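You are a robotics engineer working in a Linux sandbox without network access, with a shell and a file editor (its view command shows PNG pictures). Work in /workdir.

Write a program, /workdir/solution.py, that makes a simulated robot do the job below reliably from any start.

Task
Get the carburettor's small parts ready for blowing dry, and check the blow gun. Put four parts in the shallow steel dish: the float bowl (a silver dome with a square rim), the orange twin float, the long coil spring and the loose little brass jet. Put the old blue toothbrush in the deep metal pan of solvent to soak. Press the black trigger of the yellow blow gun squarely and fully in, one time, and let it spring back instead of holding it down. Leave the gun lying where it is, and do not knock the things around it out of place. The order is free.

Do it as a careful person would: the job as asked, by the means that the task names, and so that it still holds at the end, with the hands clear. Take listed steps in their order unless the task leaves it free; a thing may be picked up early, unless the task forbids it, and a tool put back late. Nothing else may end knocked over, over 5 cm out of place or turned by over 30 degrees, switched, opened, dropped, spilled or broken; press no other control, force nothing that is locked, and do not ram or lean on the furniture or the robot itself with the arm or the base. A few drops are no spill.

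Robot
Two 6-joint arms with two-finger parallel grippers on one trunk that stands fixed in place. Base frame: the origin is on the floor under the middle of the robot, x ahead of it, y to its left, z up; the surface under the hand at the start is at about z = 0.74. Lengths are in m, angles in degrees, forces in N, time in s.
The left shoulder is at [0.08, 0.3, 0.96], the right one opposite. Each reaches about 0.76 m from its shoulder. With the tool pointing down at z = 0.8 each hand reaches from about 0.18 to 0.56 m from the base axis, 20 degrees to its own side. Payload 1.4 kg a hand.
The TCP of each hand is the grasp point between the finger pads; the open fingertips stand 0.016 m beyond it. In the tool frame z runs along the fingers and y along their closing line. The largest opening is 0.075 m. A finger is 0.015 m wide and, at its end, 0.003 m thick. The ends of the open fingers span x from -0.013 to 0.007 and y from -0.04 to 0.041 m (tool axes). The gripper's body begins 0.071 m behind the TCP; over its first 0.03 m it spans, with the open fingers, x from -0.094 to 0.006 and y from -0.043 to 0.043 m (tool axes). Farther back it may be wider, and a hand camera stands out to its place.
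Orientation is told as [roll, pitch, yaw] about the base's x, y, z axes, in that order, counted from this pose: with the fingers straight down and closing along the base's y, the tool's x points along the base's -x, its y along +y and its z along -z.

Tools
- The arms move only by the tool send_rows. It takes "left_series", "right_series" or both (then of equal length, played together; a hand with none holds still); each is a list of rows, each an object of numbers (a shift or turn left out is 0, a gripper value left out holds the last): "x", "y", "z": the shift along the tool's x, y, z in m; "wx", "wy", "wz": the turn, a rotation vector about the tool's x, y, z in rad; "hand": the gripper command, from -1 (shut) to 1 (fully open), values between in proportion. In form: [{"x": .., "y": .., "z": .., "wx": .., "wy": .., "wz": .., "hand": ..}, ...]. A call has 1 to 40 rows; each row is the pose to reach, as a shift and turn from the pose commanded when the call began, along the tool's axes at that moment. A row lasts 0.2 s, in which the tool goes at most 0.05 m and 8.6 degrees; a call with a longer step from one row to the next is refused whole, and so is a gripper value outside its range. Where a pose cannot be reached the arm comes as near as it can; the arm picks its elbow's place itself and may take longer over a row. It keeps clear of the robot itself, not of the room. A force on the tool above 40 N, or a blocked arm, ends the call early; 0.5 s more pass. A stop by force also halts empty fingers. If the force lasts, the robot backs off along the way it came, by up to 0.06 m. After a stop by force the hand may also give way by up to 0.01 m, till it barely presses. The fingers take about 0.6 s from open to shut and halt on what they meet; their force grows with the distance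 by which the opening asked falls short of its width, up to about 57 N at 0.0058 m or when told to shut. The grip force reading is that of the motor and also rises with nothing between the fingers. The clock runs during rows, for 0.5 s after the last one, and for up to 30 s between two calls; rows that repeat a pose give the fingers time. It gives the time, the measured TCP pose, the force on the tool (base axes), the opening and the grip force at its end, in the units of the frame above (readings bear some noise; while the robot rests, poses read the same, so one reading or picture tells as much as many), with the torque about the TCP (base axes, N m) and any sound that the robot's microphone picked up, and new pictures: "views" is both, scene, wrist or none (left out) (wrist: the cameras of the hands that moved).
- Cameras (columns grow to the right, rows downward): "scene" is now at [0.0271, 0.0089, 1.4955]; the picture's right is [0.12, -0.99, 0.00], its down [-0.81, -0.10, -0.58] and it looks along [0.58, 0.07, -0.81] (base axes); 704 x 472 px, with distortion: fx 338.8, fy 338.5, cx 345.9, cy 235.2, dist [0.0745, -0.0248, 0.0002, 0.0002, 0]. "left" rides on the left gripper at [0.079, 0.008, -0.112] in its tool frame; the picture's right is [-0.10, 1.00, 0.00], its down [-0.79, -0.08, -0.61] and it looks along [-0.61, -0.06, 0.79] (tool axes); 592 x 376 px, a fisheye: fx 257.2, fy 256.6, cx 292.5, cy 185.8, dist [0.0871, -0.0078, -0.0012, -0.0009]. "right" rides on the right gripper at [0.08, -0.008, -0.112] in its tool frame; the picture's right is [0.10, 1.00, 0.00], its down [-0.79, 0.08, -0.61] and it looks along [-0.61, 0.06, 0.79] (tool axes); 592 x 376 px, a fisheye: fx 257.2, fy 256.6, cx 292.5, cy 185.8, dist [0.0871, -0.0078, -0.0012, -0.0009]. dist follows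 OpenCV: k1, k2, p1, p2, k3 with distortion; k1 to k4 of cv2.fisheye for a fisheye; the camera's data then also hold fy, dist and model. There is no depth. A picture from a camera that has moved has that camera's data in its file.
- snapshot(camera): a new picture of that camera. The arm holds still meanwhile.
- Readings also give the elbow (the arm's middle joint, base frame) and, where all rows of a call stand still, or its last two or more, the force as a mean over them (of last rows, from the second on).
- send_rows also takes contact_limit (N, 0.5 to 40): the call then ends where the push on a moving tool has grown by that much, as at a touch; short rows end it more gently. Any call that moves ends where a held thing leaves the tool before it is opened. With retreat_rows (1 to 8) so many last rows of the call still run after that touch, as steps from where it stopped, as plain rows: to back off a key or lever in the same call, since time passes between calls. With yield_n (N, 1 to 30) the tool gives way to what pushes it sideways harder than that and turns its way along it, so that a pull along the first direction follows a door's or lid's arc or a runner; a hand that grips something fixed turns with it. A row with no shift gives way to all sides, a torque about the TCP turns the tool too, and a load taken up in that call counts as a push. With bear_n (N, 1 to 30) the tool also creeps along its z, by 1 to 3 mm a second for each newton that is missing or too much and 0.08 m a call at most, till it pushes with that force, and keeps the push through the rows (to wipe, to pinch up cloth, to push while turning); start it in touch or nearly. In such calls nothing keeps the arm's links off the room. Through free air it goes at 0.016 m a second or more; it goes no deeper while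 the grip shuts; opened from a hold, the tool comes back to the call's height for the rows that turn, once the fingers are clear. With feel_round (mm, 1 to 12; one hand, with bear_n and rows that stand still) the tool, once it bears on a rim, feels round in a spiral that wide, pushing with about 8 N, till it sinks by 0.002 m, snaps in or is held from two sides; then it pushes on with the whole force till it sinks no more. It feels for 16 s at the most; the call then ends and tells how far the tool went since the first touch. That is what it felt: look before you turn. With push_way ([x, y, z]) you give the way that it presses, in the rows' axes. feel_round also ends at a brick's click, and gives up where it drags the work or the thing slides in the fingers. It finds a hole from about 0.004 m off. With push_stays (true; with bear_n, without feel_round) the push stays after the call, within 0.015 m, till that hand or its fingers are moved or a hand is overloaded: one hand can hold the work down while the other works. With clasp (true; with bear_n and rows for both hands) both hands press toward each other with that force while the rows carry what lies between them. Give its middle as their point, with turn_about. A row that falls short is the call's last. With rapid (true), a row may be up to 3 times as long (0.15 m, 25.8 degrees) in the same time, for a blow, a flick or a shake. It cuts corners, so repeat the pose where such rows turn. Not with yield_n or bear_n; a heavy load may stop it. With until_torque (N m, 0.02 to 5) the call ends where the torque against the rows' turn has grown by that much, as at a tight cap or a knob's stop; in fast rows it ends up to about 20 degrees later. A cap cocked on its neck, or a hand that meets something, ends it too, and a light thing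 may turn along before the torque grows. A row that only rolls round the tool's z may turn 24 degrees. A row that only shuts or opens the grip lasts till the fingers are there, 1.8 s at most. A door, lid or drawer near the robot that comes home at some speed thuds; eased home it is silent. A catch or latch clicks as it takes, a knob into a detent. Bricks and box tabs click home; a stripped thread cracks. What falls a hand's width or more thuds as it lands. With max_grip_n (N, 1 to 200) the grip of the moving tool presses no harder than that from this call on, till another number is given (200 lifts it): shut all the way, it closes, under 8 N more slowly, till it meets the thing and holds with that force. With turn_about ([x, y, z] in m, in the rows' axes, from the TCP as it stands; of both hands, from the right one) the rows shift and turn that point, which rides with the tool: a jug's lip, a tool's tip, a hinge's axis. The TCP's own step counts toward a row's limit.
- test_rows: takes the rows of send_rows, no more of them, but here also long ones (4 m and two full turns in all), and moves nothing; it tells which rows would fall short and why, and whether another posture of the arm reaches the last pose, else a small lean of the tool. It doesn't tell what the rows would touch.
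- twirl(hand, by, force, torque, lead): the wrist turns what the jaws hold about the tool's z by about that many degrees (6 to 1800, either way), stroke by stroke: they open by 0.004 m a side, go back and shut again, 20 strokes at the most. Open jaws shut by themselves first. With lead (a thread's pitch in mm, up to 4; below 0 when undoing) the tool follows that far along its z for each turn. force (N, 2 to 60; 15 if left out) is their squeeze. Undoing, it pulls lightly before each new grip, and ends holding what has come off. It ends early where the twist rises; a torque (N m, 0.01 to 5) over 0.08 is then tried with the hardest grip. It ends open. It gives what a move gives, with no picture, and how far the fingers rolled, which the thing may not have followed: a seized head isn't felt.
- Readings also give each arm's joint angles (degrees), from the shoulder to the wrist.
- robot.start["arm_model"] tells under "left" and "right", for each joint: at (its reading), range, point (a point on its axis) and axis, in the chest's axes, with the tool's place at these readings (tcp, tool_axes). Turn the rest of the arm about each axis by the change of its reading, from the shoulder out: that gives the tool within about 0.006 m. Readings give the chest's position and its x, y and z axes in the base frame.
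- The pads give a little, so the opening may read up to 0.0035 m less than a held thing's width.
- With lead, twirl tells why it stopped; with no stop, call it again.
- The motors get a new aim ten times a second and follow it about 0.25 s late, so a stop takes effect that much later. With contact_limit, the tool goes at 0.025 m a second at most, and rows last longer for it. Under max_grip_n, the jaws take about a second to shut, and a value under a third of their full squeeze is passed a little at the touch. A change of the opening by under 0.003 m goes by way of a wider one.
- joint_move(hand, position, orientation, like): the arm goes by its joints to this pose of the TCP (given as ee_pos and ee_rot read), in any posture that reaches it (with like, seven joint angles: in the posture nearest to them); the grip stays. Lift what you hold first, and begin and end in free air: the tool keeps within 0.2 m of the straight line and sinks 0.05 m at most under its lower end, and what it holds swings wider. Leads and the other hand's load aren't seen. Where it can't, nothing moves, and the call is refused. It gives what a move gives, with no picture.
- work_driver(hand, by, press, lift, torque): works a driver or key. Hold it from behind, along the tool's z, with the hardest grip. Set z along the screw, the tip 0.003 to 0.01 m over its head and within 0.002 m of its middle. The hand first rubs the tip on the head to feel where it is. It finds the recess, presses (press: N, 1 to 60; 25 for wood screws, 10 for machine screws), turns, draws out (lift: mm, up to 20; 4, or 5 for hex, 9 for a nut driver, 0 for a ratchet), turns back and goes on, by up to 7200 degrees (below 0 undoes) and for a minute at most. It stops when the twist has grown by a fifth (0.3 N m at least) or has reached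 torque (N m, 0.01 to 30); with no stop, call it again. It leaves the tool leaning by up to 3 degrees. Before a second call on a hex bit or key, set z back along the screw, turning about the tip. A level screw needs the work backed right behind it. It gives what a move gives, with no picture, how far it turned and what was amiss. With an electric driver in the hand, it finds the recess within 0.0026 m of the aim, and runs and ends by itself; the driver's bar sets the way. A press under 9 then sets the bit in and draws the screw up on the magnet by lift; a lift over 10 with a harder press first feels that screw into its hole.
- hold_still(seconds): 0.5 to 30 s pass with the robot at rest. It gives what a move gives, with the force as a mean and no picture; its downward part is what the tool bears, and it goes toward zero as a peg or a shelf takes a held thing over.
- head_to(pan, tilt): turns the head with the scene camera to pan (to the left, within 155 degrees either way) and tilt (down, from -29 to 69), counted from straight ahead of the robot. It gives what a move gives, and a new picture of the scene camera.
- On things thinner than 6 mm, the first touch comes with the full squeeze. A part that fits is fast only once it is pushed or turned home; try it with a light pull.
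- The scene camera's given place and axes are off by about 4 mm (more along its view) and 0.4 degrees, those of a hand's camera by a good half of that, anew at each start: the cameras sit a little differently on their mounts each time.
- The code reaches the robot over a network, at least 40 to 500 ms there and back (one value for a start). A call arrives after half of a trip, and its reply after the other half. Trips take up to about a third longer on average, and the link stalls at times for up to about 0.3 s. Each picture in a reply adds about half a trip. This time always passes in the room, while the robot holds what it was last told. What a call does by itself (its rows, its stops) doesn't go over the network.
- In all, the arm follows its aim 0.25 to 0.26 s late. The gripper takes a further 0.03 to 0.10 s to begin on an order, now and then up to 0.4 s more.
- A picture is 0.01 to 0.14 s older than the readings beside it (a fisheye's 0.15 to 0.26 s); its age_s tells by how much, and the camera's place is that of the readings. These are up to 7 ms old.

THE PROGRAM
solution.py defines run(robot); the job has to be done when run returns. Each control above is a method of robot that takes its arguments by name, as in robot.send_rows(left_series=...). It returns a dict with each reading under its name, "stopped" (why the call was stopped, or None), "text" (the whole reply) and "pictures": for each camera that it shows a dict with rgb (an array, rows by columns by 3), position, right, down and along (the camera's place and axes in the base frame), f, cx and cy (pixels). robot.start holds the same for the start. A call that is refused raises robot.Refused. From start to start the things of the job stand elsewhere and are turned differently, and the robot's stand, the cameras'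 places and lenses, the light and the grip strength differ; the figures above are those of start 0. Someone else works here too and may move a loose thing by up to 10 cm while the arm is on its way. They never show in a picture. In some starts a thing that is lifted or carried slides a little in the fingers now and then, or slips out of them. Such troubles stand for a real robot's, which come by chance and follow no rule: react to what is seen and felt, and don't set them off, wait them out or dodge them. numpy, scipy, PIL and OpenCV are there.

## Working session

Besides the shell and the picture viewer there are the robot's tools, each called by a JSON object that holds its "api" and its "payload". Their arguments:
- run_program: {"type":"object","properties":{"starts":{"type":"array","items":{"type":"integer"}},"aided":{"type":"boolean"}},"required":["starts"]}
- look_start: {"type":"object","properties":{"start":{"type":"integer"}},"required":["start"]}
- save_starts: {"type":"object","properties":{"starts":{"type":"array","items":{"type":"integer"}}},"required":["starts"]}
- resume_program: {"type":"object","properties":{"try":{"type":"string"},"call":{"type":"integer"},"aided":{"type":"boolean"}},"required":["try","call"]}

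Start 0 reads:
clock: 0.0
left_ee_pos: [0.3978, 0.2998, 0.8847]
left_ee_rot: [-0.4, -0.2, -0.2]
left_ft_force: [-0.2, 0.3, 0.0]
left_ft_torque: [0.02, -0.01, -0.01]
left_gripper_width: 0.075
left_gripper_force: 0.0
left_joint angles: [-0.1, 26.8, 0.0, 93.3, 59.8, 89.6, -0.3]
left_elbow: [0.1991, 0.3, 1.1961]
right_ee_pos: [0.3981, -0.303, 0.8841]
right_ee_rot: [-0.4, -0.3, -0.1]
right_ft_force: [-0.1, -0.6, 0.8]
right_ft_torque: [0.0, -0.02, -0.02]
right_gripper_width: 0.075
right_gripper_force: 0.1
right_joint angles: [-0.3, 26.7, 0.0, 93.4, 59.5, 90.4, -0.2]
right_elbow: [0.1989, -0.3012, 1.1959]
chest position: [0.0002, 0.0001, 0.9601]
chest axes: [[1.0, 0.0, 0.0], [0.0, 1.0, 0.0], [0.0, 0.0, 1.0]]
head pan, tilt: [6.9, 54.3]
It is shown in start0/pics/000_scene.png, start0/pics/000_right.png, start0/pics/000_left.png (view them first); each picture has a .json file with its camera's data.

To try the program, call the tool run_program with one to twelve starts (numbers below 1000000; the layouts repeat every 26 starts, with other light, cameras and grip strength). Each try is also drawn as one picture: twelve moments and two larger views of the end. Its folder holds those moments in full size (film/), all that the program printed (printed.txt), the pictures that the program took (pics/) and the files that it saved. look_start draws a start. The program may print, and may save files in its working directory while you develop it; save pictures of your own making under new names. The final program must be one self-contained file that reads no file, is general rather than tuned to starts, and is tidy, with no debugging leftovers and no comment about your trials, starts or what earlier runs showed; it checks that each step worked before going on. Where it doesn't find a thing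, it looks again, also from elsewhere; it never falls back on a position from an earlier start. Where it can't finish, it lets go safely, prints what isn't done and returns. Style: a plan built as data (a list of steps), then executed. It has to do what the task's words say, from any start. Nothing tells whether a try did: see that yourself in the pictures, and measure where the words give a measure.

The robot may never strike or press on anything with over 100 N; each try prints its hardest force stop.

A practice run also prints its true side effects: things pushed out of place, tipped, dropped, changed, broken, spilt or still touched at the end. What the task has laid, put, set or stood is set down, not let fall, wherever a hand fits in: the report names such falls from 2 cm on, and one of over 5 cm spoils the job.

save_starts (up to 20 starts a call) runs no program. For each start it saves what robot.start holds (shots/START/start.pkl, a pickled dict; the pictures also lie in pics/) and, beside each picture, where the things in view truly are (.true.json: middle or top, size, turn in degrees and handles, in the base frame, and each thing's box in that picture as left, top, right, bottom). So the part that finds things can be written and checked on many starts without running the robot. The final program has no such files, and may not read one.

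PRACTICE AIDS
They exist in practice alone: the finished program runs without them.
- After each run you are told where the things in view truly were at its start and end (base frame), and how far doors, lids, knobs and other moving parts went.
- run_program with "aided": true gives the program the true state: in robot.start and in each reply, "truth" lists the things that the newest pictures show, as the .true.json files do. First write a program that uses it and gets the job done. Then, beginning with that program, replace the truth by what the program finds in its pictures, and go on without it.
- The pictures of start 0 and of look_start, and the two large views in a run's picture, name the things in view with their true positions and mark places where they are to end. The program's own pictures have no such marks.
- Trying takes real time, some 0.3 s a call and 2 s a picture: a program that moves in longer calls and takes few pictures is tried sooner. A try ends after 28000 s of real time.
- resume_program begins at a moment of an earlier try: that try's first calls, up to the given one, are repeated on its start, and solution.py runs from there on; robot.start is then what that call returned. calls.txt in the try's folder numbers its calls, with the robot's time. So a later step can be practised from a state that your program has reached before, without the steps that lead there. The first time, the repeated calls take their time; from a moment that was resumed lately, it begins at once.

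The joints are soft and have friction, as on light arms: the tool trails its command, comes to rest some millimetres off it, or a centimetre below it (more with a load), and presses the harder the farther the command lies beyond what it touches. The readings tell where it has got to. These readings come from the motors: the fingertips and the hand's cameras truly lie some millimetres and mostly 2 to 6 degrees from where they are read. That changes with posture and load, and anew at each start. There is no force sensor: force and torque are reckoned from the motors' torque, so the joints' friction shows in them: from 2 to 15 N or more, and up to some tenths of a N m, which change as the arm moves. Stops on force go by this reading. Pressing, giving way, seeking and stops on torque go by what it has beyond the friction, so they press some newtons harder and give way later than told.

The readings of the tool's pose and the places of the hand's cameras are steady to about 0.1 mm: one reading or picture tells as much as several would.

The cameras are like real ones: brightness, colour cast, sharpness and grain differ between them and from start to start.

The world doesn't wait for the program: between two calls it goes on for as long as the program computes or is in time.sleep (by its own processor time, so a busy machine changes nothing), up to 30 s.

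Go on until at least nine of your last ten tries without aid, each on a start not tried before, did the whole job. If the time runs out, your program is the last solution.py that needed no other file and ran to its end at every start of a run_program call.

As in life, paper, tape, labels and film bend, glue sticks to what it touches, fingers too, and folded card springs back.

```bash
cd /workdir; ls -laR . | head -50; cat start0/pics/*.json; nproc; free -g; python3 -c "import cv2, numpy, scipy, sys; print(cv2.__version__, numpy.__version__, scipy.__version__, sys.version)"; pip list 2>/dev/null
```

```text
.:
total 16
drwxr-xr-x  4 agent agent 4096 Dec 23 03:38 .
drwxr-xr-x 22 root  root  4096 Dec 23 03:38 ..
drwxr-xr-x  2 agent agent 4096 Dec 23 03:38 pics
drwxr-xr-x  3 agent agent 4096 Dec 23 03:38 start0

./pics:
total 8
drwxr-xr-x 2 agent agent 4096 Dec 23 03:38 .
drwxr-xr-x 4 agent agent 4096 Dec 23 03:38 ..

./start0:
total 12
drwxr-xr-x 3 agent agent 4096 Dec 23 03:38 .
drwxr-xr-x 4 agent agent 4096 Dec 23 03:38 ..
drwxr-xr-x 2 agent agent 4096 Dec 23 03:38 pics

./start0/pics:
total 1224
drwxr-xr-x 2 agent agent   4096 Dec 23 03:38 .
drwxr-xr-x 3 agent agent   4096 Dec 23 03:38 ..
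-rw-r--r-- 1 agent agent    277 Jan  1  1970 000_left.json
-rw-r--r-- 1 agent agent 355756 Jan  1  1970 000_left.png
-rw-r--r-- 1 agent agent    278 Jan  1  1970 000_right.json
-rw-r--r-- 1 agent agent 338193 Jan  1  1970 000_right.png
-rw-r--r-- 1 agent agent    272 Jan  1  1970 000_scene.json
-rw-r--r-- 1 agent agent 535270 Jan  1  1970 000_scene.png
{"position": [0.318, 0.3082, 0.9955], "right": [0.1023, 0.9947, -0.0077], "down": [0.7845, -0.0759, 0.6154], "along": [0.6116, -0.0691, -0.7882], "f": 257.2, "cx": 292.5, "cy": 185.8, "fy": 256.6, "dist": [0.0871, -0.0078, -0.0012, -0.0009], "model": "fisheye", "age_s": 0.247}{"position": [0.3181, -0.3105, 0.9956], "right": [-0.0959, 0.9953, -0.0085], "down": [0.7838, 0.0808, 0.6158], "along": [0.6135, 0.0524, -0.7879], "f": 257.2, "cx": 292.5, "cy": 185.8, "fy": 256.6, "dist": [0.0871, -0.0078, -0.0012, -0.0009], "model": "fisheye", "age_s": 0.205}{"position": [0.0271, 0.0089, 1.4955], "right": [0.12, -0.9928, 0.0], "down": [-0.8057, -0.0974, -0.5842], "along": [0.58, 0.0701, -0.8116], "f": 338.8, "cx": 345.9, "cy": 235.2, "fy": 338.5, "dist": [0.0745, -0.0248, 0.0002, 0.0002, 0], "model": "radial", "age_s": 0.022}2
               total        used        free      shared  buff/cache   available
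Mem:               3           0           3           0           0           3
Swap:              0           0           0
4.12.0 2.3.5 1.16.1 3.13.15 (main, Aug  5 2026, 12:25:43) [GCC 15.3.0]
```

View /workdir/start0/pics/000_scene.png

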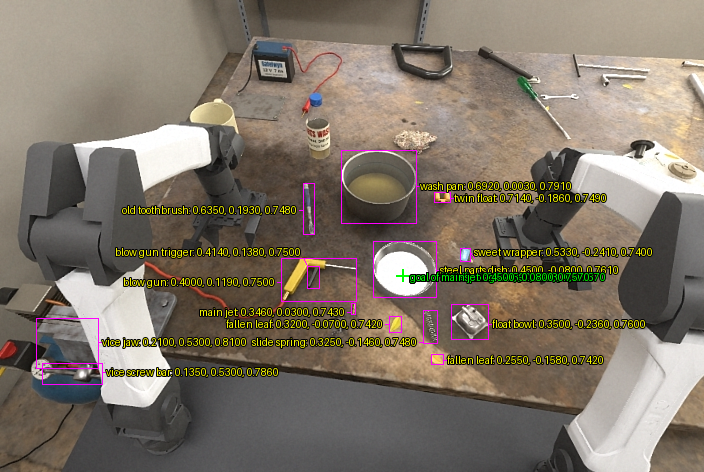

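View /workdir/start0/pics/000_right.png

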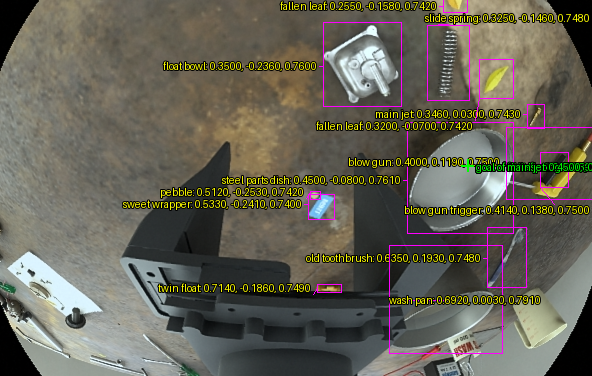

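View /workdir/start0/pics/000_left.png

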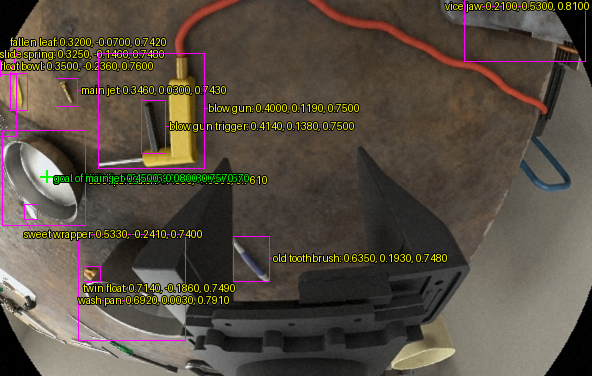

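{"api": "save_starts", "payload": {"starts": [0,1,2,3,4,5,6,7,8,9,10,11,12,13,14,15,16,17,18,19]}}

```text
shots/0: start.pkl, pics/000_scene.true.json, pics/000_right.true.json, pics/000_left.true.json
shots/1: start.pkl, pics/000_scene.true.json, pics/000_right.true.json, pics/000_left.true.json
shots/2: start.pkl, pics/000_scene.true.json, pics/000_right.true.json, pics/000_left.true.json
shots/3: start.pkl, pics/000_scene.true.json, pics/000_right.true.json, pics/000_left.true.json
shots/4: start.pkl, pics/000_scene.true.json, pics/000_right.true.json, pics/000_left.true.json
shots/5: start.pkl, pics/000_scene.true.json, pics/000_right.true.json, pics/000_left.true.json
shots/6: start.pkl, pics/000_scene.true.json, pics/000_right.true.json, pics/000_left.true.json
shots/7: start.pkl, pics/000_scene.true.json, pics/000_right.true.json, pics/000_left.true.json
shots/8: start.pkl, pics/000_scene.true.json, pics/000_right.true.json, pics/000_left.true.json
shots/9: start.pkl, pics/000_scene.true.json, pics/000_right.true.json, pics/000_left.true.json
shots/10: start.pkl, pics/000_scene.true.json, pics/000_right.true.json, pics/000_left.true.json
shots/11: start.pkl, pics/000_scene.true.json, pics/000_right.true.json, pics/000_left.true.json
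shots/12: start.pkl, pics/000_scene.true.json, pics/000_right.true.json, pics/000_left.true.json
shots/13: start.pkl, pics/000_scene.true.json, pics/000_right.true.json, pics/000_left.true.json
shots/14: start.pkl, pics/000_scene.true.json, pics/000_right.true.json, pics/000_left.true.json
shots/15: start.pkl, pics/000_scene.true.json, pics/000_right.true.json, pics/000_left.true.json
shots/16: start.pkl, pics/000_scene.true.json, pics/000_right.true.json, pics/000_left.true.json
shots/17: start.pkl, pics/000_scene.true.json, pics/000_right.true.json, pics/000_left.true.json
shots/18: start.pkl, pics/000_scene.true.json, pics/000_right.true.json, pics/000_left.true.json
shots/19: start.pkl, pics/000_scene.true.json, pics/000_right.true.json, pics/000_left.true.json
```

{"api": "save_starts", "payload": {"starts": [20,21,22,23,24,25,26,27,28,29,30,31,32,33,34,35,36,37,38,39]}}

```text
shots/20: start.pkl, pics/000_scene.true.json, pics/000_right.true.json, pics/000_left.true.json
shots/21: start.pkl, pics/000_scene.true.json, pics/000_right.true.json, pics/000_left.true.json
shots/22: start.pkl, pics/000_scene.true.json, pics/000_right.true.json, pics/000_left.true.json
shots/23: start.pkl, pics/000_scene.true.json, pics/000_right.true.json, pics/000_left.true.json
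shots/24: start.pkl, pics/000_scene.true.json, pics/000_right.true.json, pics/000_left.true.json
shots/25: start.pkl, pics/000_scene.true.json, pics/000_right.true.json, pics/000_left.true.json
shots/26: start.pkl, pics/000_scene.true.json, pics/000_right.true.json, pics/000_left.true.json
shots/27: start.pkl, pics/000_scene.true.json, pics/000_right.true.json, pics/000_left.true.json
shots/28: start.pkl, pics/000_scene.true.json, pics/000_right.true.json, pics/000_left.true.json
shots/29: start.pkl, pics/000_scene.true.json, pics/000_right.true.json, pics/000_left.true.json
shots/30: start.pkl, pics/000_scene.true.json, pics/000_right.true.json, pics/000_left.true.json
shots/31: start.pkl, pics/000_scene.true.json, pics/000_right.true.json, pics/000_left.true.json
shots/32: start.pkl, pics/000_scene.true.json, pics/000_right.true.json, pics/000_left.true.json
shots/33: start.pkl, pics/000_scene.true.json, pics/000_right.true.json, pics/000_left.true.json
shots/34: start.pkl, pics/000_scene.true.json, pics/000_right.true.json, pics/000_left.true.json
shots/35: start.pkl, pics/000_scene.true.json, pics/000_right.true.json, pics/000_left.true.json
shots/36: start.pkl, pics/000_scene.true.json, pics/000_right.true.json, pics/000_left.true.json
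shots/37: start.pkl, pics/000_scene.true.json, pics/000_right.true.json, pics/000_left.true.json
shots/38: start.pkl, pics/000_scene.true.json, pics/000_right.true.json, pics/000_left.true.json
shots/39: start.pkl, pics/000_scene.true.json, pics/000_right.true.json, pics/000_left.true.json
```

View /workdir/shots/0/pics/000_scene.png

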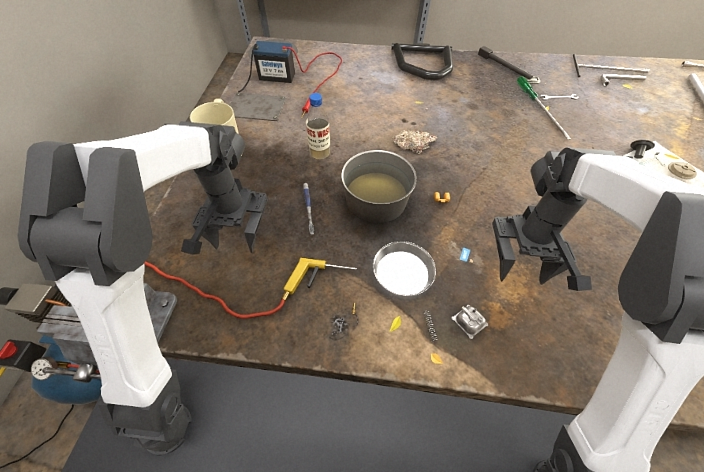

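```bash
cd /workdir; mkdir -p dev tmp; cat > dev/lay.py <<'E'
import json,pickle,numpy as np
names=['float bowl','twin float','slide spring','main jet','old toothbrush','steel parts dish','wash pan','blow gun','blow gun trigger']
T={}
for s in range(40):
    d={}
    for c in ['scene','left','right']:
        for t in json.load(open(f'shots/{s}/pics/000_{c}.true.json'))['things']:
            d.setdefault(t['name'],{})[tuple(t['centre'])]=t
    T[s]=d
for n in names:
    print(n)
    for s in range(28):
        for t in T[s].get(n,{}).values():
            print('  ',s,{k:v for k,v in t.items() if k not in('name','box','moves','shut_open')}.values().__repr__()[12:-1])
alln={}
for s in T:
    for n in T[s]: alln.setdefault(n,[]).append(s)
for n in alln: print(n,len(alln[n]))
E
python3 dev/lay.py; python3 -c "
import sys,os
for p in sys.path:
    if 'site-packages' in p: print(os.listdir(p))"
```

```text
float bowl
   0 [[0.35, -0.236, 0.76], [0.061, 0.059, 0.04], 43.0, 0, [0.74, 0.78]]
   1 [[0.42, -0.23, 0.76], [0.061, 0.059, 0.04], -90.0, 0, [0.74, 0.78]]
   2 [[0.22, -0.173, 0.76], [0.061, 0.059, 0.04], 138.0, 0, [0.74, 0.78]]
   3 [[0.259, -0.178, 0.76], [0.061, 0.059, 0.04], -65.0, 0, [0.74, 0.78]]
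   4 [[0.415, -0.177, 0.76], [0.061, 0.059, 0.04], 144.0, 0, [0.74, 0.78]]
   5 [[0.34, -0.18, 0.76], [0.061, 0.059, 0.04], -88.0, 0, [0.74, 0.78]]
   6 [[0.42, -0.23, 0.76], [0.061, 0.059, 0.04], -90.0, 0, [0.74, 0.78]]
   7 [[0.274, -0.193, 0.76], [0.061, 0.059, 0.04], -177.0, 0, [0.74, 0.78]]
   8 [[0.352, -0.139, 0.76], [0.061, 0.059, 0.04], 60.0, 0, [0.74, 0.78]]
   9 [[0.384, -0.113, 0.76], [0.061, 0.059, 0.04], 89.0, 0, [0.74, 0.78]]
   10 [[0.345, -0.235, 0.76], [0.061, 0.059, 0.04], -102.0, 0, [0.74, 0.78]]
   11 [[0.32, -0.23, 0.76], [0.061, 0.059, 0.04], -90.0, 0, [0.74, 0.78]]
   12 [[0.32, -0.18, 0.76], [0.061, 0.059, 0.04], -90.0, 0, [0.74, 0.78]]
   13 [[0.274, -0.136, 0.76], [0.061, 0.059, 0.04], 142.0, 0, [0.74, 0.78]]
   14 [[0.344, -0.188, 0.76], [0.061, 0.059, 0.04], -149.0, 0, [0.74, 0.78]]
   15 [[0.37, -0.18, 0.76], [0.061, 0.059, 0.04], -90.0, 0, [0.74, 0.78]]
   16 [[0.477, -0.278, 0.76], [0.061, 0.059, 0.04], 118.0, 0, [0.74, 0.78]]
   17 [[0.302, -0.229, 0.76], [0.061, 0.059, 0.04], -119.0, 0, [0.74, 0.78]]
   18 [[0.301, -0.264, 0.76], [0.061, 0.059, 0.04], 86.0, 0, [0.74, 0.78]]
   19 [[0.351, -0.273, 0.76], [0.061, 0.059, 0.04], 116.0, 0, [0.74, 0.78]]
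   20 [[0.378, -0.224, 0.76], [0.061, 0.059, 0.04], -135.0, 0, [0.74, 0.78]]
   21 [[0.37, -0.18, 0.76], [0.061, 0.059, 0.04], -90.0, 0, [0.74, 0.78]]
   22 [[0.42, -0.23, 0.76], [0.061, 0.059, 0.04], -90.0, 0, [0.74, 0.78]]
   23 [[0.444, -0.227, 0.76], [0.061, 0.059, 0.04], -131.0, 0, [0.74, 0.78]]
   24 [[0.32, -0.23, 0.76], [0.061, 0.059, 0.04], -90.0, 0, [0.74, 0.78]]
   25 [[0.327, -0.222, 0.76], [0.061, 0.059, 0.04], -110.0, 0, [0.74, 0.78]]
   26 [[0.35, -0.236, 0.76], [0.061, 0.059, 0.04], 43.0, 0, [0.74, 0.78]]
   27 [[0.42, -0.23, 0.76], [0.061, 0.059, 0.04], -90.0, 0, [0.74, 0.78]]
twin float
   0 [[0.714, -0.186, 0.749], [0.035, 0.041, 0.018], 4.0, 0, [0.74, 0.758]]
   1 [[0.58, -0.197, 0.749], [0.035, 0.041, 0.018], -90.0, 0, [0.74, 0.758]]
   2 [[0.51, -0.225, 0.749], [0.035, 0.041, 0.018], -32.0, 0, [0.74, 0.758]]
   3 [[0.613, -0.243, 0.749], [0.035, 0.041, 0.018], 49.0, 0, [0.74, 0.758]]
   4 [[0.695, -0.243, 0.749], [0.035, 0.041, 0.018], 151.0, 0, [0.74, 0.758]]
   5 [[0.561, -0.176, 0.749], [0.035, 0.041, 0.018], 9.0, 0, [0.74, 0.758]]
   6 [[0.58, -0.197, 0.749], [0.035, 0.041, 0.018], -90.0, 0, [0.74, 0.758]]
   7 [[0.587, -0.265, 0.749], [0.035, 0.041, 0.018], 172.0, 0, [0.74, 0.758]]
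   8 [[0.55, -0.16, 0.749], [0.035, 0.041, 0.018], -34.0, 0, [0.74, 0.758]]
   9 [[0.708, -0.252, 0.749], [0.035, 0.041, 0.018], 140.0, 0, [0.74, 0.758]]
   10 [[0.589, -0.328, 0.749], [0.035, 0.041, 0.018], 104.0, 0, [0.74, 0.758]]
   11 [[0.48, -0.197, 0.749], [0.035, 0.041, 0.018], -90.0, 0, [0.74, 0.758]]
   12 [[0.48, -0.146, 0.749], [0.035, 0.041, 0.018], -90.0, 0, [0.74, 0.758]]
   13 [[0.509, -0.18, 0.749], [0.035, 0.041, 0.018], -175.0, 0, [0.74, 0.758]]
   14 [[0.574, -0.253, 0.749], [0.035, 0.041, 0.018], -3.0, 0, [0.74, 0.758]]
   15 [[0.53, -0.146, 0.749], [0.035, 0.041, 0.018], -90.0, 0, [0.74, 0.758]]
   16 [[0.697, -0.186, 0.749], [0.035, 0.041, 0.018], 77.0, 0, [0.74, 0.758]]
   17 [[0.585, -0.161, 0.749], [0.035, 0.041, 0.018], -44.0, 0, [0.74, 0.758]]
   18 [[0.612, -0.196, 0.749], [0.035, 0.041, 0.018], 77.0, 0, [0.74, 0.758]]
   19 [[0.672, -0.294, 0.749], [0.035, 0.041, 0.018], 152.0, 0, [0.74, 0.758]]
   20 [[0.621, -0.257, 0.749], [0.035, 0.041, 0.018], -22.0, 0, [0.74, 0.758]]
   21 [[0.53, -0.147, 0.749], [0.035, 0.041, 0.018], -90.0, 0, [0.74, 0.758]]
   22 [[0.58, -0.197, 0.749], [0.035, 0.041, 0.018], -90.0, 0, [0.74, 0.758]]
   23 [[0.58, -0.259, 0.749], [0.035, 0.041, 0.018], -95.0, 0, [0.74, 0.758]]
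   24 [[0.48, -0.197, 0.749], [0.035, 0.041, 0.018], -90.0, 0, [0.74, 0.758]]
   25 [[0.479, -0.32, 0.749], [0.035, 0.041, 0.018], -133.0, 0, [0.74, 0.758]]
   26 [[0.713, -0.186, 0.749], [0.035, 0.041, 0.018], 4.0, 0, [0.74, 0.758]]
   27 [[0.58, -0.197, 0.749], [0.035, 0.041, 0.018], -90.0, 0, [0.74, 0.758]]
slide spring
   0 [[0.325, -0.146, 0.748], [0.072, 0.015, 0.015], -166.0, 0, [0.74, 0.755]]
   1 [[0.34, -0.16, 0.748], [0.072, 0.015, 0.015], 0.0, 0, [0.74, 0.755]]
   2 [[0.224, -0.073, 0.748], [0.072, 0.015, 0.015], -14.0, 0, [0.74, 0.755]]
   3 [[0.357, -0.176, 0.748], [0.072, 0.015, 0.015], -21.0, 0, [0.74, 0.755]]
   4 [[0.332, -0.229, 0.748], [0.072, 0.015, 0.015], 100.0, 0, [0.74, 0.755]]
   5 [[0.273, -0.168, 0.748], [0.072, 0.015, 0.015], -117.0, 0, [0.74, 0.755]]
   6 [[0.34, -0.16, 0.748], [0.072, 0.015, 0.015], 0.0, 0, [0.74, 0.755]]
   7 [[0.393, -0.21, 0.748], [0.072, 0.015, 0.015], -13.0, 0, [0.74, 0.755]]
   8 [[0.232, -0.116, 0.748], [0.072, 0.015, 0.015], -122.0, 0, [0.74, 0.755]]
   9 [[0.403, -0.229, 0.748], [0.072, 0.015, 0.015], -76.0, 0, [0.74, 0.755]]
   10 [[0.252, -0.147, 0.748], [0.072, 0.015, 0.015], 118.0, 0, [0.74, 0.755]]
   11 [[0.24, -0.16, 0.748], [0.072, 0.015, 0.015], 0.0, 0, [0.74, 0.755]]
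   12 [[0.24, -0.11, 0.748], [0.072, 0.015, 0.015], 0.0, 0, [0.74, 0.755]]
   13 [[0.38, -0.112, 0.748], [0.072, 0.015, 0.015], -19.0, 0, [0.74, 0.755]]
   14 [[0.247, -0.072, 0.748], [0.072, 0.015, 0.015], 163.0, 0, [0.74, 0.755]]
   15 [[0.29, -0.11, 0.748], [0.072, 0.015, 0.015], 0.0, 0, [0.74, 0.755]]
   16 [[0.393, -0.24, 0.748], [0.072, 0.015, 0.015], -63.0, 0, [0.74, 0.755]]
   17 [[0.207, -0.231, 0.748], [0.072, 0.015, 0.015], 10.0, 0, [0.74, 0.755]]
   18 [[0.219, -0.156, 0.748], [0.072, 0.015, 0.015], 169.0, 0, [0.74, 0.755]]
   19 [[0.308, -0.185, 0.748], [0.072, 0.015, 0.015], -154.0, 0, [0.74, 0.755]]
   20 [[0.272, -0.217, 0.748], [0.072, 0.015, 0.015], -92.0, 0, [0.74, 0.755]]
   21 [[0.29, -0.11, 0.748], [0.072, 0.015, 0.015], 0.0, 0, [0.74, 0.755]]
   22 [[0.34, -0.16, 0.748], [0.072, 0.015, 0.015], 0.0, 0, [0.74, 0.755]]
   23 [[0.341, -0.197, 0.748], [0.072, 0.015, 0.015], 91.0, 0, [0.74, 0.755]]
   24 [[0.24, -0.16, 0.748], [0.072, 0.015, 0.015], 0.0, 0, [0.74, 0.755]]
   25 [[0.26, -0.137, 0.748], [0.072, 0.015, 0.015], 51.0, 0, [0.74, 0.755]]
   26 [[0.325, -0.146, 0.748], [0.072, 0.015, 0.015], -166.0, 0, [0.74, 0.755]]
   27 [[0.34, -0.16, 0.748], [0.072, 0.015, 0.015], 0.0, 0, [0.74, 0.755]]
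main jet
   0 [[0.346, 0.03, 0.743], [0.007, 0.008, 0.028], -90.0, 85, [0.738, 0.749]]
   1 [[0.346, 0.03, 0.743], [0.007, 0.008, 0.028], -90.0, 85, [0.738, 0.749]]
   2 [[0.246, 0.13, 0.743], [0.007, 0.008, 0.028], -90.0, 85, [0.738, 0.749]]
   3 [[0.296, 0.08, 0.743], [0.007, 0.008, 0.028], -90.0, 85, [0.738, 0.749]]
   4 [[0.396, 0.08, 0.743], [0.007, 0.008, 0.028], -90.0, 85, [0.738, 0.749]]
   5 [[0.296, 0.08, 0.743], [0.007, 0.008, 0.028], -90.0, 85, [0.738, 0.749]]
   6 [[0.346, 0.03, 0.743], [0.007, 0.008, 0.028], -90.0, 85, [0.738, 0.749]]
   7 [[0.296, 0.08, 0.743], [0.007, 0.008, 0.028], -90.0, 85, [0.738, 0.749]]
   8 [[0.296, 0.13, 0.743], [0.007, 0.008, 0.028], -90.0, 85, [0.738, 0.749]]
   9 [[0.396, 0.08, 0.743], [0.007, 0.008, 0.028], -90.0, 85, [0.738, 0.749]]
   10 [[0.296, 0.03, 0.743], [0.007, 0.008, 0.028], -90.0, 85, [0.738, 0.749]]
   11 [[0.246, 0.03, 0.743], [0.007, 0.008, 0.028], -90.0, 85, [0.738, 0.749]]
   12 [[0.246, 0.08, 0.743], [0.007, 0.008, 0.028], -90.0, 85, [0.738, 0.749]]
   13 [[0.296, 0.13, 0.743], [0.007, 0.008, 0.028], -90.0, 85, [0.738, 0.749]]
   14 [[0.296, 0.08, 0.743], [0.007, 0.008, 0.028], -90.0, 85, [0.738, 0.749]]
   15 [[0.296, 0.08, 0.743], [0.007, 0.008, 0.028], -90.0, 85, [0.738, 0.749]]
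   16 [[0.396, 0.03, 0.743], [0.007, 0.008, 0.028], -90.0, 85, [0.738, 0.749]]
   17 [[0.296, 0.03, 0.743], [0.007, 0.008, 0.028], -90.0, 85, [0.738, 0.749]]
   18 [[0.296, 0.08, 0.743], [0.007, 0.008, 0.028], -90.0, 85, [0.738, 0.749]]
   19 [[0.346, 0.03, 0.743], [0.007, 0.008, 0.028], -90.0, 85, [0.738, 0.749]]
   20 [[0.346, 0.03, 0.743], [0.007, 0.008, 0.028], -90.0, 85, [0.738, 0.749]]
   21 [[0.296, 0.08, 0.743], [0.007, 0.008, 0.028], -90.0, 85, [0.738, 0.749]]
   22 [[0.346, 0.03, 0.743], [0.007, 0.008, 0.028], -90.0, 85, [0.738, 0.749]]
   23 [[0.346, 0.03, 0.743], [0.007, 0.008, 0.028], -90.0, 85, [0.738, 0.749]]
   24 [[0.246, 0.03, 0.743], [0.007, 0.008, 0.028], -90.0, 85, [0.738, 0.749]]
   25 [[0.296, 0.03, 0.743], [0.007, 0.008, 0.028], -90.0, 85, [0.738, 0.749]]
   26 [[0.346, 0.03, 0.743], [0.007, 0.008, 0.028], -90.0, 85, [0.738, 0.749]]
   27 [[0.346, 0.03, 0.743], [0.007, 0.008, 0.028], -90.0, 85, [0.738, 0.749]]
old toothbrush
   0 [[0.635, 0.193, 0.748], [0.19, 0.015, 0.017], -163.0, 0, [0.74, 0.757], [[0.671, 0.204, 0.744]]]
   1 [[0.6, 0.2, 0.748], [0.19, 0.015, 0.017], 0.0, 0, [0.74, 0.757], [[0.562, 0.2, 0.744]]]
   2 [[0.406, 0.27, 0.748], [0.19, 0.015, 0.017], 98.0, 0, [0.74, 0.757], [[0.412, 0.232, 0.744]]]
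   3 [[0.534, 0.256, 0.748], [0.19, 0.015, 0.017], 9.0, 0, [0.74, 0.757], [[0.496, 0.25, 0.744]]]
   4 [[0.743, 0.231, 0.748], [0.19, 0.015, 0.017], 169.0, 0, [0.74, 0.757], [[0.78, 0.224, 0.744]]]
   5 [[0.647, 0.204, 0.748], [0.19, 0.015, 0.017], -147.0, 0, [0.74, 0.757], [[0.679, 0.225, 0.744]]]
   6 [[0.6, 0.2, 0.748], [0.19, 0.015, 0.017], 0.0, 0, [0.74, 0.757], [[0.562, 0.2, 0.744]]]
   7 [[0.51, 0.192, 0.748], [0.19, 0.015, 0.017], -50.0, 0, [0.74, 0.757], [[0.485, 0.221, 0.744]]]
   8 [[0.518, 0.27, 0.748], [0.19, 0.015, 0.017], -171.0, 0, [0.74, 0.757], [[0.555, 0.276, 0.744]]]
   9 [[0.715, 0.207, 0.748], [0.19, 0.015, 0.017], -175.0, 0, [0.74, 0.757], [[0.753, 0.21, 0.744]]]
   10 [[0.596, 0.158, 0.748], [0.19, 0.015, 0.017], -31.0, 0, [0.74, 0.757], [[0.563, 0.177, 0.744]]]
   11 [[0.5, 0.2, 0.748], [0.19, 0.015, 0.017], 0.0, 0, [0.74, 0.757], [[0.462, 0.2, 0.744]]]
   12 [[0.5, 0.25, 0.748], [0.19, 0.015, 0.017], 0.0, 0, [0.74, 0.757], [[0.462, 0.25, 0.744]]]
   13 [[0.501, 0.203, 0.748], [0.19, 0.015, 0.017], -78.0, 0, [0.74, 0.757], [[0.493, 0.24, 0.744]]]
   14 [[0.652, 0.205, 0.748], [0.19, 0.015, 0.017], 158.0, 0, [0.74, 0.757], [[0.687, 0.191, 0.744]]]
   15 [[0.55, 0.25, 0.748], [0.19, 0.015, 0.017], 0.0, 0, [0.74, 0.757], [[0.512, 0.25, 0.744]]]
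   16 [[0.711, 0.182, 0.748], [0.19, 0.015, 0.017], 156.0, 0, [0.74, 0.757], [[0.746, 0.167, 0.744]]]
   17 [[0.513, 0.234, 0.748], [0.19, 0.015, 0.017], 174.0, 0, [0.74, 0.757], [[0.551, 0.23, 0.744]]]
   18 [[0.584, 0.265, 0.748], [0.19, 0.015, 0.017], 32.0, 0, [0.74, 0.757], [[0.552, 0.245, 0.744]]]
   19 [[0.629, 0.26, 0.748], [0.19, 0.015, 0.017], 180.0, 0, [0.74, 0.757], [[0.667, 0.26, 0.744]]]
   20 [[0.601, 0.18, 0.748], [0.19, 0.015, 0.017], 143.0, 0, [0.74, 0.757], [[0.631, 0.157, 0.744]]]
   21 [[0.55, 0.25, 0.748], [0.19, 0.015, 0.017], 0.0, 0, [0.74, 0.757], [[0.512, 0.25, 0.744]]]
   22 [[0.6, 0.2, 0.748], [0.19, 0.015, 0.017], 0.0, 0, [0.74, 0.757], [[0.562, 0.2, 0.744]]]
   23 [[0.702, 0.207, 0.748], [0.19, 0.015, 0.017], -150.0, 0, [0.74, 0.757], [[0.735, 0.226, 0.744]]]
   24 [[0.5, 0.2, 0.748], [0.19, 0.015, 0.017], 0.0, 0, [0.74, 0.757], [[0.462, 0.2, 0.744]]]
   25 [[0.508, 0.173, 0.748], [0.19, 0.015, 0.017], 142.0, 0, [0.74, 0.757], [[0.538, 0.15, 0.744]]]
   26 [[0.635, 0.193, 0.748], [0.19, 0.015, 0.017], -164.0, 0, [0.74, 0.757], [[0.671, 0.204, 0.744]]]
   27 [[0.6, 0.2, 0.748], [0.19, 0.015, 0.017], 0.0, 0, [0.74, 0.757], [[0.562, 0.2, 0.744]]]
steel parts dish
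   0 [[0.45, -0.08, 0.761], [0.15, 0.146, 0.042], -90.0, 0, [0.74, 0.782]]
   1 [[0.45, -0.08, 0.761], [0.15, 0.146, 0.042], -90.0, 0, [0.74, 0.782]]
   2 [[0.35, 0.02, 0.761], [0.15, 0.146, 0.042], -90.0, 0, [0.74, 0.782]]
   3 [[0.4, -0.03, 0.761], [0.15, 0.146, 0.042], -90.0, 0, [0.74, 0.782]]
   4 [[0.5, -0.03, 0.761], [0.15, 0.146, 0.042], -90.0, 0, [0.74, 0.782]]
   5 [[0.4, -0.03, 0.761], [0.15, 0.146, 0.042], -90.0, 0, [0.74, 0.782]]
   6 [[0.45, -0.08, 0.761], [0.15, 0.146, 0.042], -90.0, 0, [0.74, 0.782]]
   7 [[0.4, -0.03, 0.761], [0.15, 0.146, 0.042], -90.0, 0, [0.74, 0.782]]
   8 [[0.4, 0.02, 0.761], [0.15, 0.146, 0.042], -90.0, 0, [0.74, 0.782]]
   9 [[0.5, -0.03, 0.761], [0.15, 0.146, 0.042], -90.0, 0, [0.74, 0.782]]
   10 [[0.4, -0.08, 0.761], [0.15, 0.146, 0.042], -90.0, 0, [0.74, 0.782]]
   11 [[0.35, -0.08, 0.761], [0.15, 0.146, 0.042], -90.0, 0, [0.74, 0.782]]
   12 [[0.35, -0.03, 0.761], [0.15, 0.146, 0.042], -90.0, 0, [0.74, 0.782]]
   13 [[0.4, 0.02, 0.761], [0.15, 0.146, 0.042], -90.0, 0, [0.74, 0.782]]
   14 [[0.4, -0.03, 0.761], [0.15, 0.146, 0.042], -90.0, 0, [0.74, 0.782]]
   15 [[0.4, -0.03, 0.761], [0.15, 0.146, 0.042], -90.0, 0, [0.74, 0.782]]
   16 [[0.5, -0.08, 0.761], [0.15, 0.146, 0.042], -90.0, 0, [0.74, 0.782]]
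   17 [[0.4, -0.08, 0.761], [0.15, 0.146, 0.042], -90.0, 0, [0.74, 0.782]]
   18 [[0.4, -0.03, 0.761], [0.15, 0.146, 0.042], -90.0, 0, [0.74, 0.782]]
   19 [[0.45, -0.08, 0.761], [0.15, 0.146, 0.042], -90.0, 0, [0.74, 0.782]]
   20 [[0.45, -0.08, 0.761], [0.15, 0.146, 0.042], -90.0, 0, [0.74, 0.782]]
   21 [[0.4, -0.03, 0.761], [0.15, 0.146, 0.042], -90.0, 0, [0.74, 0.782]]
   22 [[0.45, -0.08, 0.761], [0.15, 0.146, 0.042], -90.0, 0, [0.74, 0.782]]
   23 [[0.45, -0.08, 0.761], [0.15, 0.146, 0.042], -90.0, 0, [0.74, 0.782]]
   24 [[0.35, -0.08, 0.761], [0.15, 0.146, 0.042], -90.0, 0, [0.74, 0.782]]
   25 [[0.4, -0.08, 0.761], [0.15, 0.146, 0.042], -90.0, 0, [0.74, 0.782]]
   26 [[0.45, -0.08, 0.761], [0.15, 0.146, 0.042], -90.0, 0, [0.74, 0.782]]
   27 [[0.45, -0.08, 0.761], [0.15, 0.146, 0.042], -90.0, 0, [0.74, 0.782]]
wash pan
   0 [[0.692, 0.003, 0.791], [0.202, 0.197, 0.102], 138.0, 0, [0.74, 0.842]]
   1 [[0.65, -0.02, 0.791], [0.202, 0.197, 0.102], -90.0, 0, [0.74, 0.842]]
   2 [[0.59, 0.149, 0.791], [0.202, 0.197, 0.102], -3.0, 0, [0.74, 0.842]]
   3 [[0.69, -0.009, 0.791], [0.202, 0.197, 0.102], 79.0, 0, [0.74, 0.842]]
   4 [[0.776, -0.02, 0.791], [0.202, 0.197, 0.102], 122.0, 0, [0.74, 0.842]]
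   5 [[0.679, -0.025, 0.791], [0.202, 0.197, 0.102], -173.0, 0, [0.74, 0.843]]
   6 [[0.65, -0.02, 0.791], [0.202, 0.197, 0.102], -90.0, 0, [0.74, 0.842]]
   7 [[0.682, -0.054, 0.791], [0.202, 0.197, 0.102], -110.0, 0, [0.74, 0.842]]
   8 [[0.669, 0.048, 0.791], [0.202, 0.197, 0.102], -80.0, 0, [0.74, 0.842]]
   9 [[0.761, 0.033, 0.791], [0.202, 0.197, 0.102], 78.0, 0, [0.74, 0.842]]
   10 [[0.687, -0.075, 0.791], [0.202, 0.197, 0.102], 169.0, 0, [0.74, 0.842]]
   11 [[0.55, -0.02, 0.791], [0.202, 0.197, 0.102], -90.0, 0, [0.74, 0.842]]
   12 [[0.55, 0.03, 0.791], [0.202, 0.197, 0.102], -90.0, 0, [0.74, 0.842]]
   13 [[0.704, 0.073, 0.791], [0.202, 0.197, 0.102], 17.0, 0, [0.74, 0.842]]
   14 [[0.619, 0.035, 0.791], [0.202, 0.197, 0.102], 85.0, 0, [0.74, 0.842]]
   15 [[0.6, 0.03, 0.791], [0.202, 0.197, 0.102], -90.0, 0, [0.74, 0.842]]
   16 [[0.75, -0.012, 0.791], [0.202, 0.197, 0.102], -20.0, 0, [0.74, 0.842]]
   17 [[0.629, 0.01, 0.791], [0.202, 0.197, 0.102], 24.0, 0, [0.74, 0.843]]
   18 [[0.717, 0.043, 0.791], [0.202, 0.197, 0.102], 57.0, 0, [0.74, 0.842]]
   19 [[0.716, 0.019, 0.791], [0.202, 0.197, 0.102], -101.0, 0, [0.74, 0.842]]
   20 [[0.639, -0.041, 0.791], [0.202, 0.197, 0.102], 1.0, 0, [0.74, 0.842]]
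   21 [[0.6, 0.03, 0.791], [0.202, 0.197, 0.102], -90.0, 0, [0.74, 0.842]]
   22 [[0.65, -0.02, 0.791], [0.202, 0.197, 0.102], -90.0, 0, [0.74, 0.842]]
   23 [[0.746, -0.068, 0.791], [0.202, 0.197, 0.102], -77.0, 0, [0.74, 0.842]]
   24 [[0.55, -0.02, 0.791], [0.202, 0.197, 0.102], -90.0, 0, [0.74, 0.842]]
   25 [[0.658, -0.011, 0.791], [0.202, 0.197, 0.102], 86.0, 0, [0.74, 0.842]]
   26 [[0.692, 0.003, 0.791], [0.202, 0.197, 0.102], 138.0, 0, [0.74, 0.842]]
   27 [[0.65, -0.02, 0.791], [0.202, 0.197, 0.102], -90.0, 0, [0.74, 0.842]]
blow gun
   0 [[0.4, 0.119, 0.75], [0.167, 0.12, 0.021], -91.0, 0, [0.74, 0.761]]
   1 [[0.4, 0.119, 0.75], [0.167, 0.12, 0.021], -91.0, 0, [0.74, 0.761]]
   2 [[0.3, 0.219, 0.75], [0.167, 0.12, 0.021], -91.0, 0, [0.74, 0.761]]
   3 [[0.35, 0.169, 0.75], [0.167, 0.12, 0.021], -91.0, 0, [0.74, 0.761]]
   4 [[0.45, 0.169, 0.75], [0.167, 0.12, 0.021], -91.0, 0, [0.74, 0.761]]
   5 [[0.35, 0.169, 0.75], [0.167, 0.12, 0.021], -91.0, 0, [0.74, 0.761]]
   6 [[0.4, 0.119, 0.75], [0.167, 0.12, 0.021], -91.0, 0, [0.74, 0.761]]
   7 [[0.35, 0.169, 0.75], [0.167, 0.12, 0.021], -91.0, 0, [0.74, 0.761]]
   8 [[0.35, 0.219, 0.75], [0.167, 0.12, 0.021], -91.0, 0, [0.74, 0.761]]
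   9 [[0.45, 0.169, 0.75], [0.167, 0.12, 0.021], -91.0, 0, [0.74, 0.761]]
   10 [[0.35, 0.119, 0.75], [0.167, 0.12, 0.021], -91.0, 0, [0.74, 0.761]]
   11 [[0.3, 0.119, 0.75], [0.167, 0.12, 0.021], -91.0, 0, [0.74, 0.761]]
   12 [[0.3, 0.169, 0.75], [0.167, 0.12, 0.021], -91.0, 0, [0.74, 0.761]]
   13 [[0.35, 0.219, 0.75], [0.167, 0.12, 0.021], -91.0, 0, [0.74, 0.761]]
   14 [[0.35, 0.169, 0.75], [0.167, 0.12, 0.021], -91.0, 0, [0.74, 0.761]]
   15 [[0.35, 0.169, 0.75], [0.167, 0.12, 0.021], -91.0, 0, [0.74, 0.761]]
   16 [[0.45, 0.119, 0.75], [0.167, 0.12, 0.021], -91.0, 0, [0.74, 0.761]]
   17 [[0.35, 0.119, 0.75], [0.167, 0.12, 0.021], -91.0, 0, [0.74, 0.761]]
   18 [[0.35, 0.169, 0.75], [0.167, 0.12, 0.021], -91.0, 0, [0.74, 0.761]]
   19 [[0.4, 0.119, 0.75], [0.167, 0.12, 0.021], -91.0, 0, [0.74, 0.761]]
   20 [[0.4, 0.119, 0.75], [0.167, 0.12, 0.021], -91.0, 0, [0.74, 0.761]]
   21 [[0.35, 0.169, 0.75], [0.167, 0.12, 0.021], -91.0, 0, [0.74, 0.761]]
   22 [[0.4, 0.119, 0.75], [0.167, 0.12, 0.021], -91.0, 0, [0.74, 0.761]]
   23 [[0.4, 0.119, 0.75], [0.167, 0.12, 0.021], -91.0, 0, [0.74, 0.761]]
   24 [[0.3, 0.119, 0.75], [0.167, 0.12, 0.021], -91.0, 0, [0.74, 0.761]]
   25 [[0.35, 0.119, 0.75], [0.167, 0.12, 0.021], -91.0, 0, [0.74, 0.761]]
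   26 [[0.4, 0.119, 0.75], [0.167, 0.12, 0.021], -91.0, 0, [0.74, 0.761]]
   27 [[0.4, 0.119, 0.75], [0.167, 0.12, 0.021], -91.0, 0, [0.74, 0.761]]
blow gun trigger
   0 [[0.414, 0.138, 0.75], [[0.402, 0.142, 0.75]], [0.0, 0.0, -1.0], [0.443, 0.133, 0.75], -0.0]
   1 [[0.414, 0.138, 0.75], [[0.402, 0.141, 0.75]], [0.0, 0.0, -1.0], [0.443, 0.133, 0.75], -0.0]
   2 [[0.314, 0.238, 0.75], [[0.302, 0.242, 0.75]], [0.0, 0.0, -1.0], [0.343, 0.233, 0.75], -0.0]
   3 [[0.364, 0.188, 0.75], [[0.352, 0.192, 0.75]], [0.0, 0.0, -1.0], [0.393, 0.183, 0.75], -0.0]
   4 [[0.464, 0.188, 0.75], [[0.452, 0.191, 0.75]], [0.0, 0.0, -1.0], [0.493, 0.183, 0.75], -0.0]
   5 [[0.364, 0.188, 0.75], [[0.352, 0.192, 0.75]], [0.0, 0.0, -1.0], [0.393, 0.183, 0.75], -0.0]
   6 [[0.414, 0.138, 0.75], [[0.402, 0.141, 0.75]], [0.0, 0.0, -1.0], [0.443, 0.133, 0.75], -0.0]
   7 [[0.364, 0.188, 0.75], [[0.352, 0.191, 0.75]], [0.0, 0.0, -1.0], [0.393, 0.183, 0.75], -0.0]
   8 [[0.364, 0.238, 0.75], [[0.352, 0.242, 0.75]], [0.0, 0.0, -1.0], [0.393, 0.233, 0.75], -0.0]
   9 [[0.464, 0.188, 0.75], [[0.452, 0.191, 0.75]], [0.0, 0.0, -1.0], [0.493, 0.183, 0.75], -0.0]
   10 [[0.364, 0.138, 0.75], [[0.352, 0.141, 0.75]], [0.0, 0.0, -1.0], [0.393, 0.133, 0.75], -0.0]
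   11 [[0.314, 0.138, 0.75], [[0.302, 0.142, 0.75]], [0.0, 0.0, -1.0], [0.343, 0.133, 0.75], -0.0]
   12 [[0.314, 0.188, 0.75], [[0.302, 0.192, 0.75]], [0.0, 0.0, -1.0], [0.343, 0.183, 0.75], -0.0]
   13 [[0.364, 0.238, 0.75], [[0.352, 0.242, 0.75]], [0.0, 0.0, -1.0], [0.393, 0.233, 0.75], -0.0]
   14 [[0.364, 0.188, 0.75], [[0.352, 0.191, 0.75]], [0.0, 0.0, -1.0], [0.393, 0.183, 0.75], -0.0]
   15 [[0.364, 0.188, 0.75], [[0.352, 0.192, 0.75]], [0.0, 0.0, -1.0], [0.393, 0.183, 0.75], -0.0]
   16 [[0.464, 0.138, 0.75], [[0.452, 0.142, 0.75]], [0.0, 0.0, -1.0], [0.493, 0.133, 0.75], -0.0]
   17 [[0.364, 0.138, 0.75], [[0.352, 0.142, 0.75]], [0.0, 0.0, -1.0], [0.393, 0.133, 0.75], -0.0]
   18 [[0.364, 0.188, 0.75], [[0.352, 0.191, 0.75]], [0.0, 0.0, -1.0], [0.393, 0.183, 0.75], -0.0]
   19 [[0.414, 0.138, 0.75], [[0.402, 0.141, 0.75]], [0.0, 0.0, -1.0], [0.443, 0.133, 0.75], -0.0]
   20 [[0.414, 0.138, 0.75], [[0.402, 0.141, 0.75]], [0.0, 0.0, -1.0], [0.443, 0.133, 0.75], -0.0]
   21 [[0.364, 0.188, 0.75], [[0.352, 0.191, 0.75]], [0.0, 0.0, -1.0], [0.393, 0.183, 0.75], -0.0]
   22 [[0.414, 0.138, 0.75], [[0.402, 0.141, 0.75]], [0.0, 0.0, -1.0], [0.443, 0.133, 0.75], -0.0]
   23 [[0.414, 0.138, 0.75], [[0.402, 0.141, 0.75]], [0.0, 0.0, -1.0], [0.443, 0.133, 0.75], -0.0]
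   24 [[0.314, 0.138, 0.75], [[0.302, 0.142, 0.75]], [0.0, 0.0, -1.0], [0.343, 0.133, 0.75], -0.0]
   25 [[0.364, 0.138, 0.75], [[0.352, 0.141, 0.75]], [0.0, 0.0, -1.0], [0.393, 0.133, 0.75], -0.0]
   26 [[0.414, 0.138, 0.75], [[0.402, 0.141, 0.75]], [0.0, 0.0, -1.0], [0.443, 0.133, 0.75], -0.0]
   27 [[0.414, 0.138, 0.75], [[0.402, 0.141, 0.75]], [0.0, 0.0, -1.0], [0.443, 0.133, 0.75], -0.0]
float bowl 40
steel parts dish 40
twin float 40
slide spring 40
main jet 40
old toothbrush 40
wash pan 40
blow gun trigger 40
pebble 15
blow gun 40
sweet wrapper 30
fallen leaf 40
vice jaw 29
vice screw bar 24
bottle cap 6
solvent bottle 5
measuring jug 1
['numpy.libs', 'mujoco', 'glfw', 'absl', 'numpy', 'mujoco.libs', 'pyopengl-3.1.10.dist-info', 'scipy', 'scipy-1.16.1.dist-info', 'pillow-12.3.0.dist-info', 'fsspec-2024.12.0.dist-info', 'fsspec', 'numpy-2.3.5.dist-info', 'importlib_resources', 'absl_py-2.2.2.dist-info', 'etils', 'glfw-2.10.0.dist-info', 'OpenGL', 'zipp', 'mujoco-3.10.0.dist-info', '__pycache__', 'PIL', 'pillow.libs', 'etils-1.12.0.dist-info', 'typing_extensions-4.15.0.dist-info', 'typing_extensions.py', 'importlib_resources-6.4.4.dist-info', 'zipp-3.21.0.dist-info', 'scipy.libs']
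```

```bash
cd /workdir; python3 -c "
import cv2,numpy as np
for k in range(3):
    ims=[cv2.imread(f'shots/{s}/pics/000_scene.png') for s in range(1+k*6,7+k*6)]
    cv2.imwrite(f'tmp/m{k}.png',np.vstack([np.hstack(ims[i:i+2]) for i in (0,2,4)]))
"
```

```text
(no output)
```

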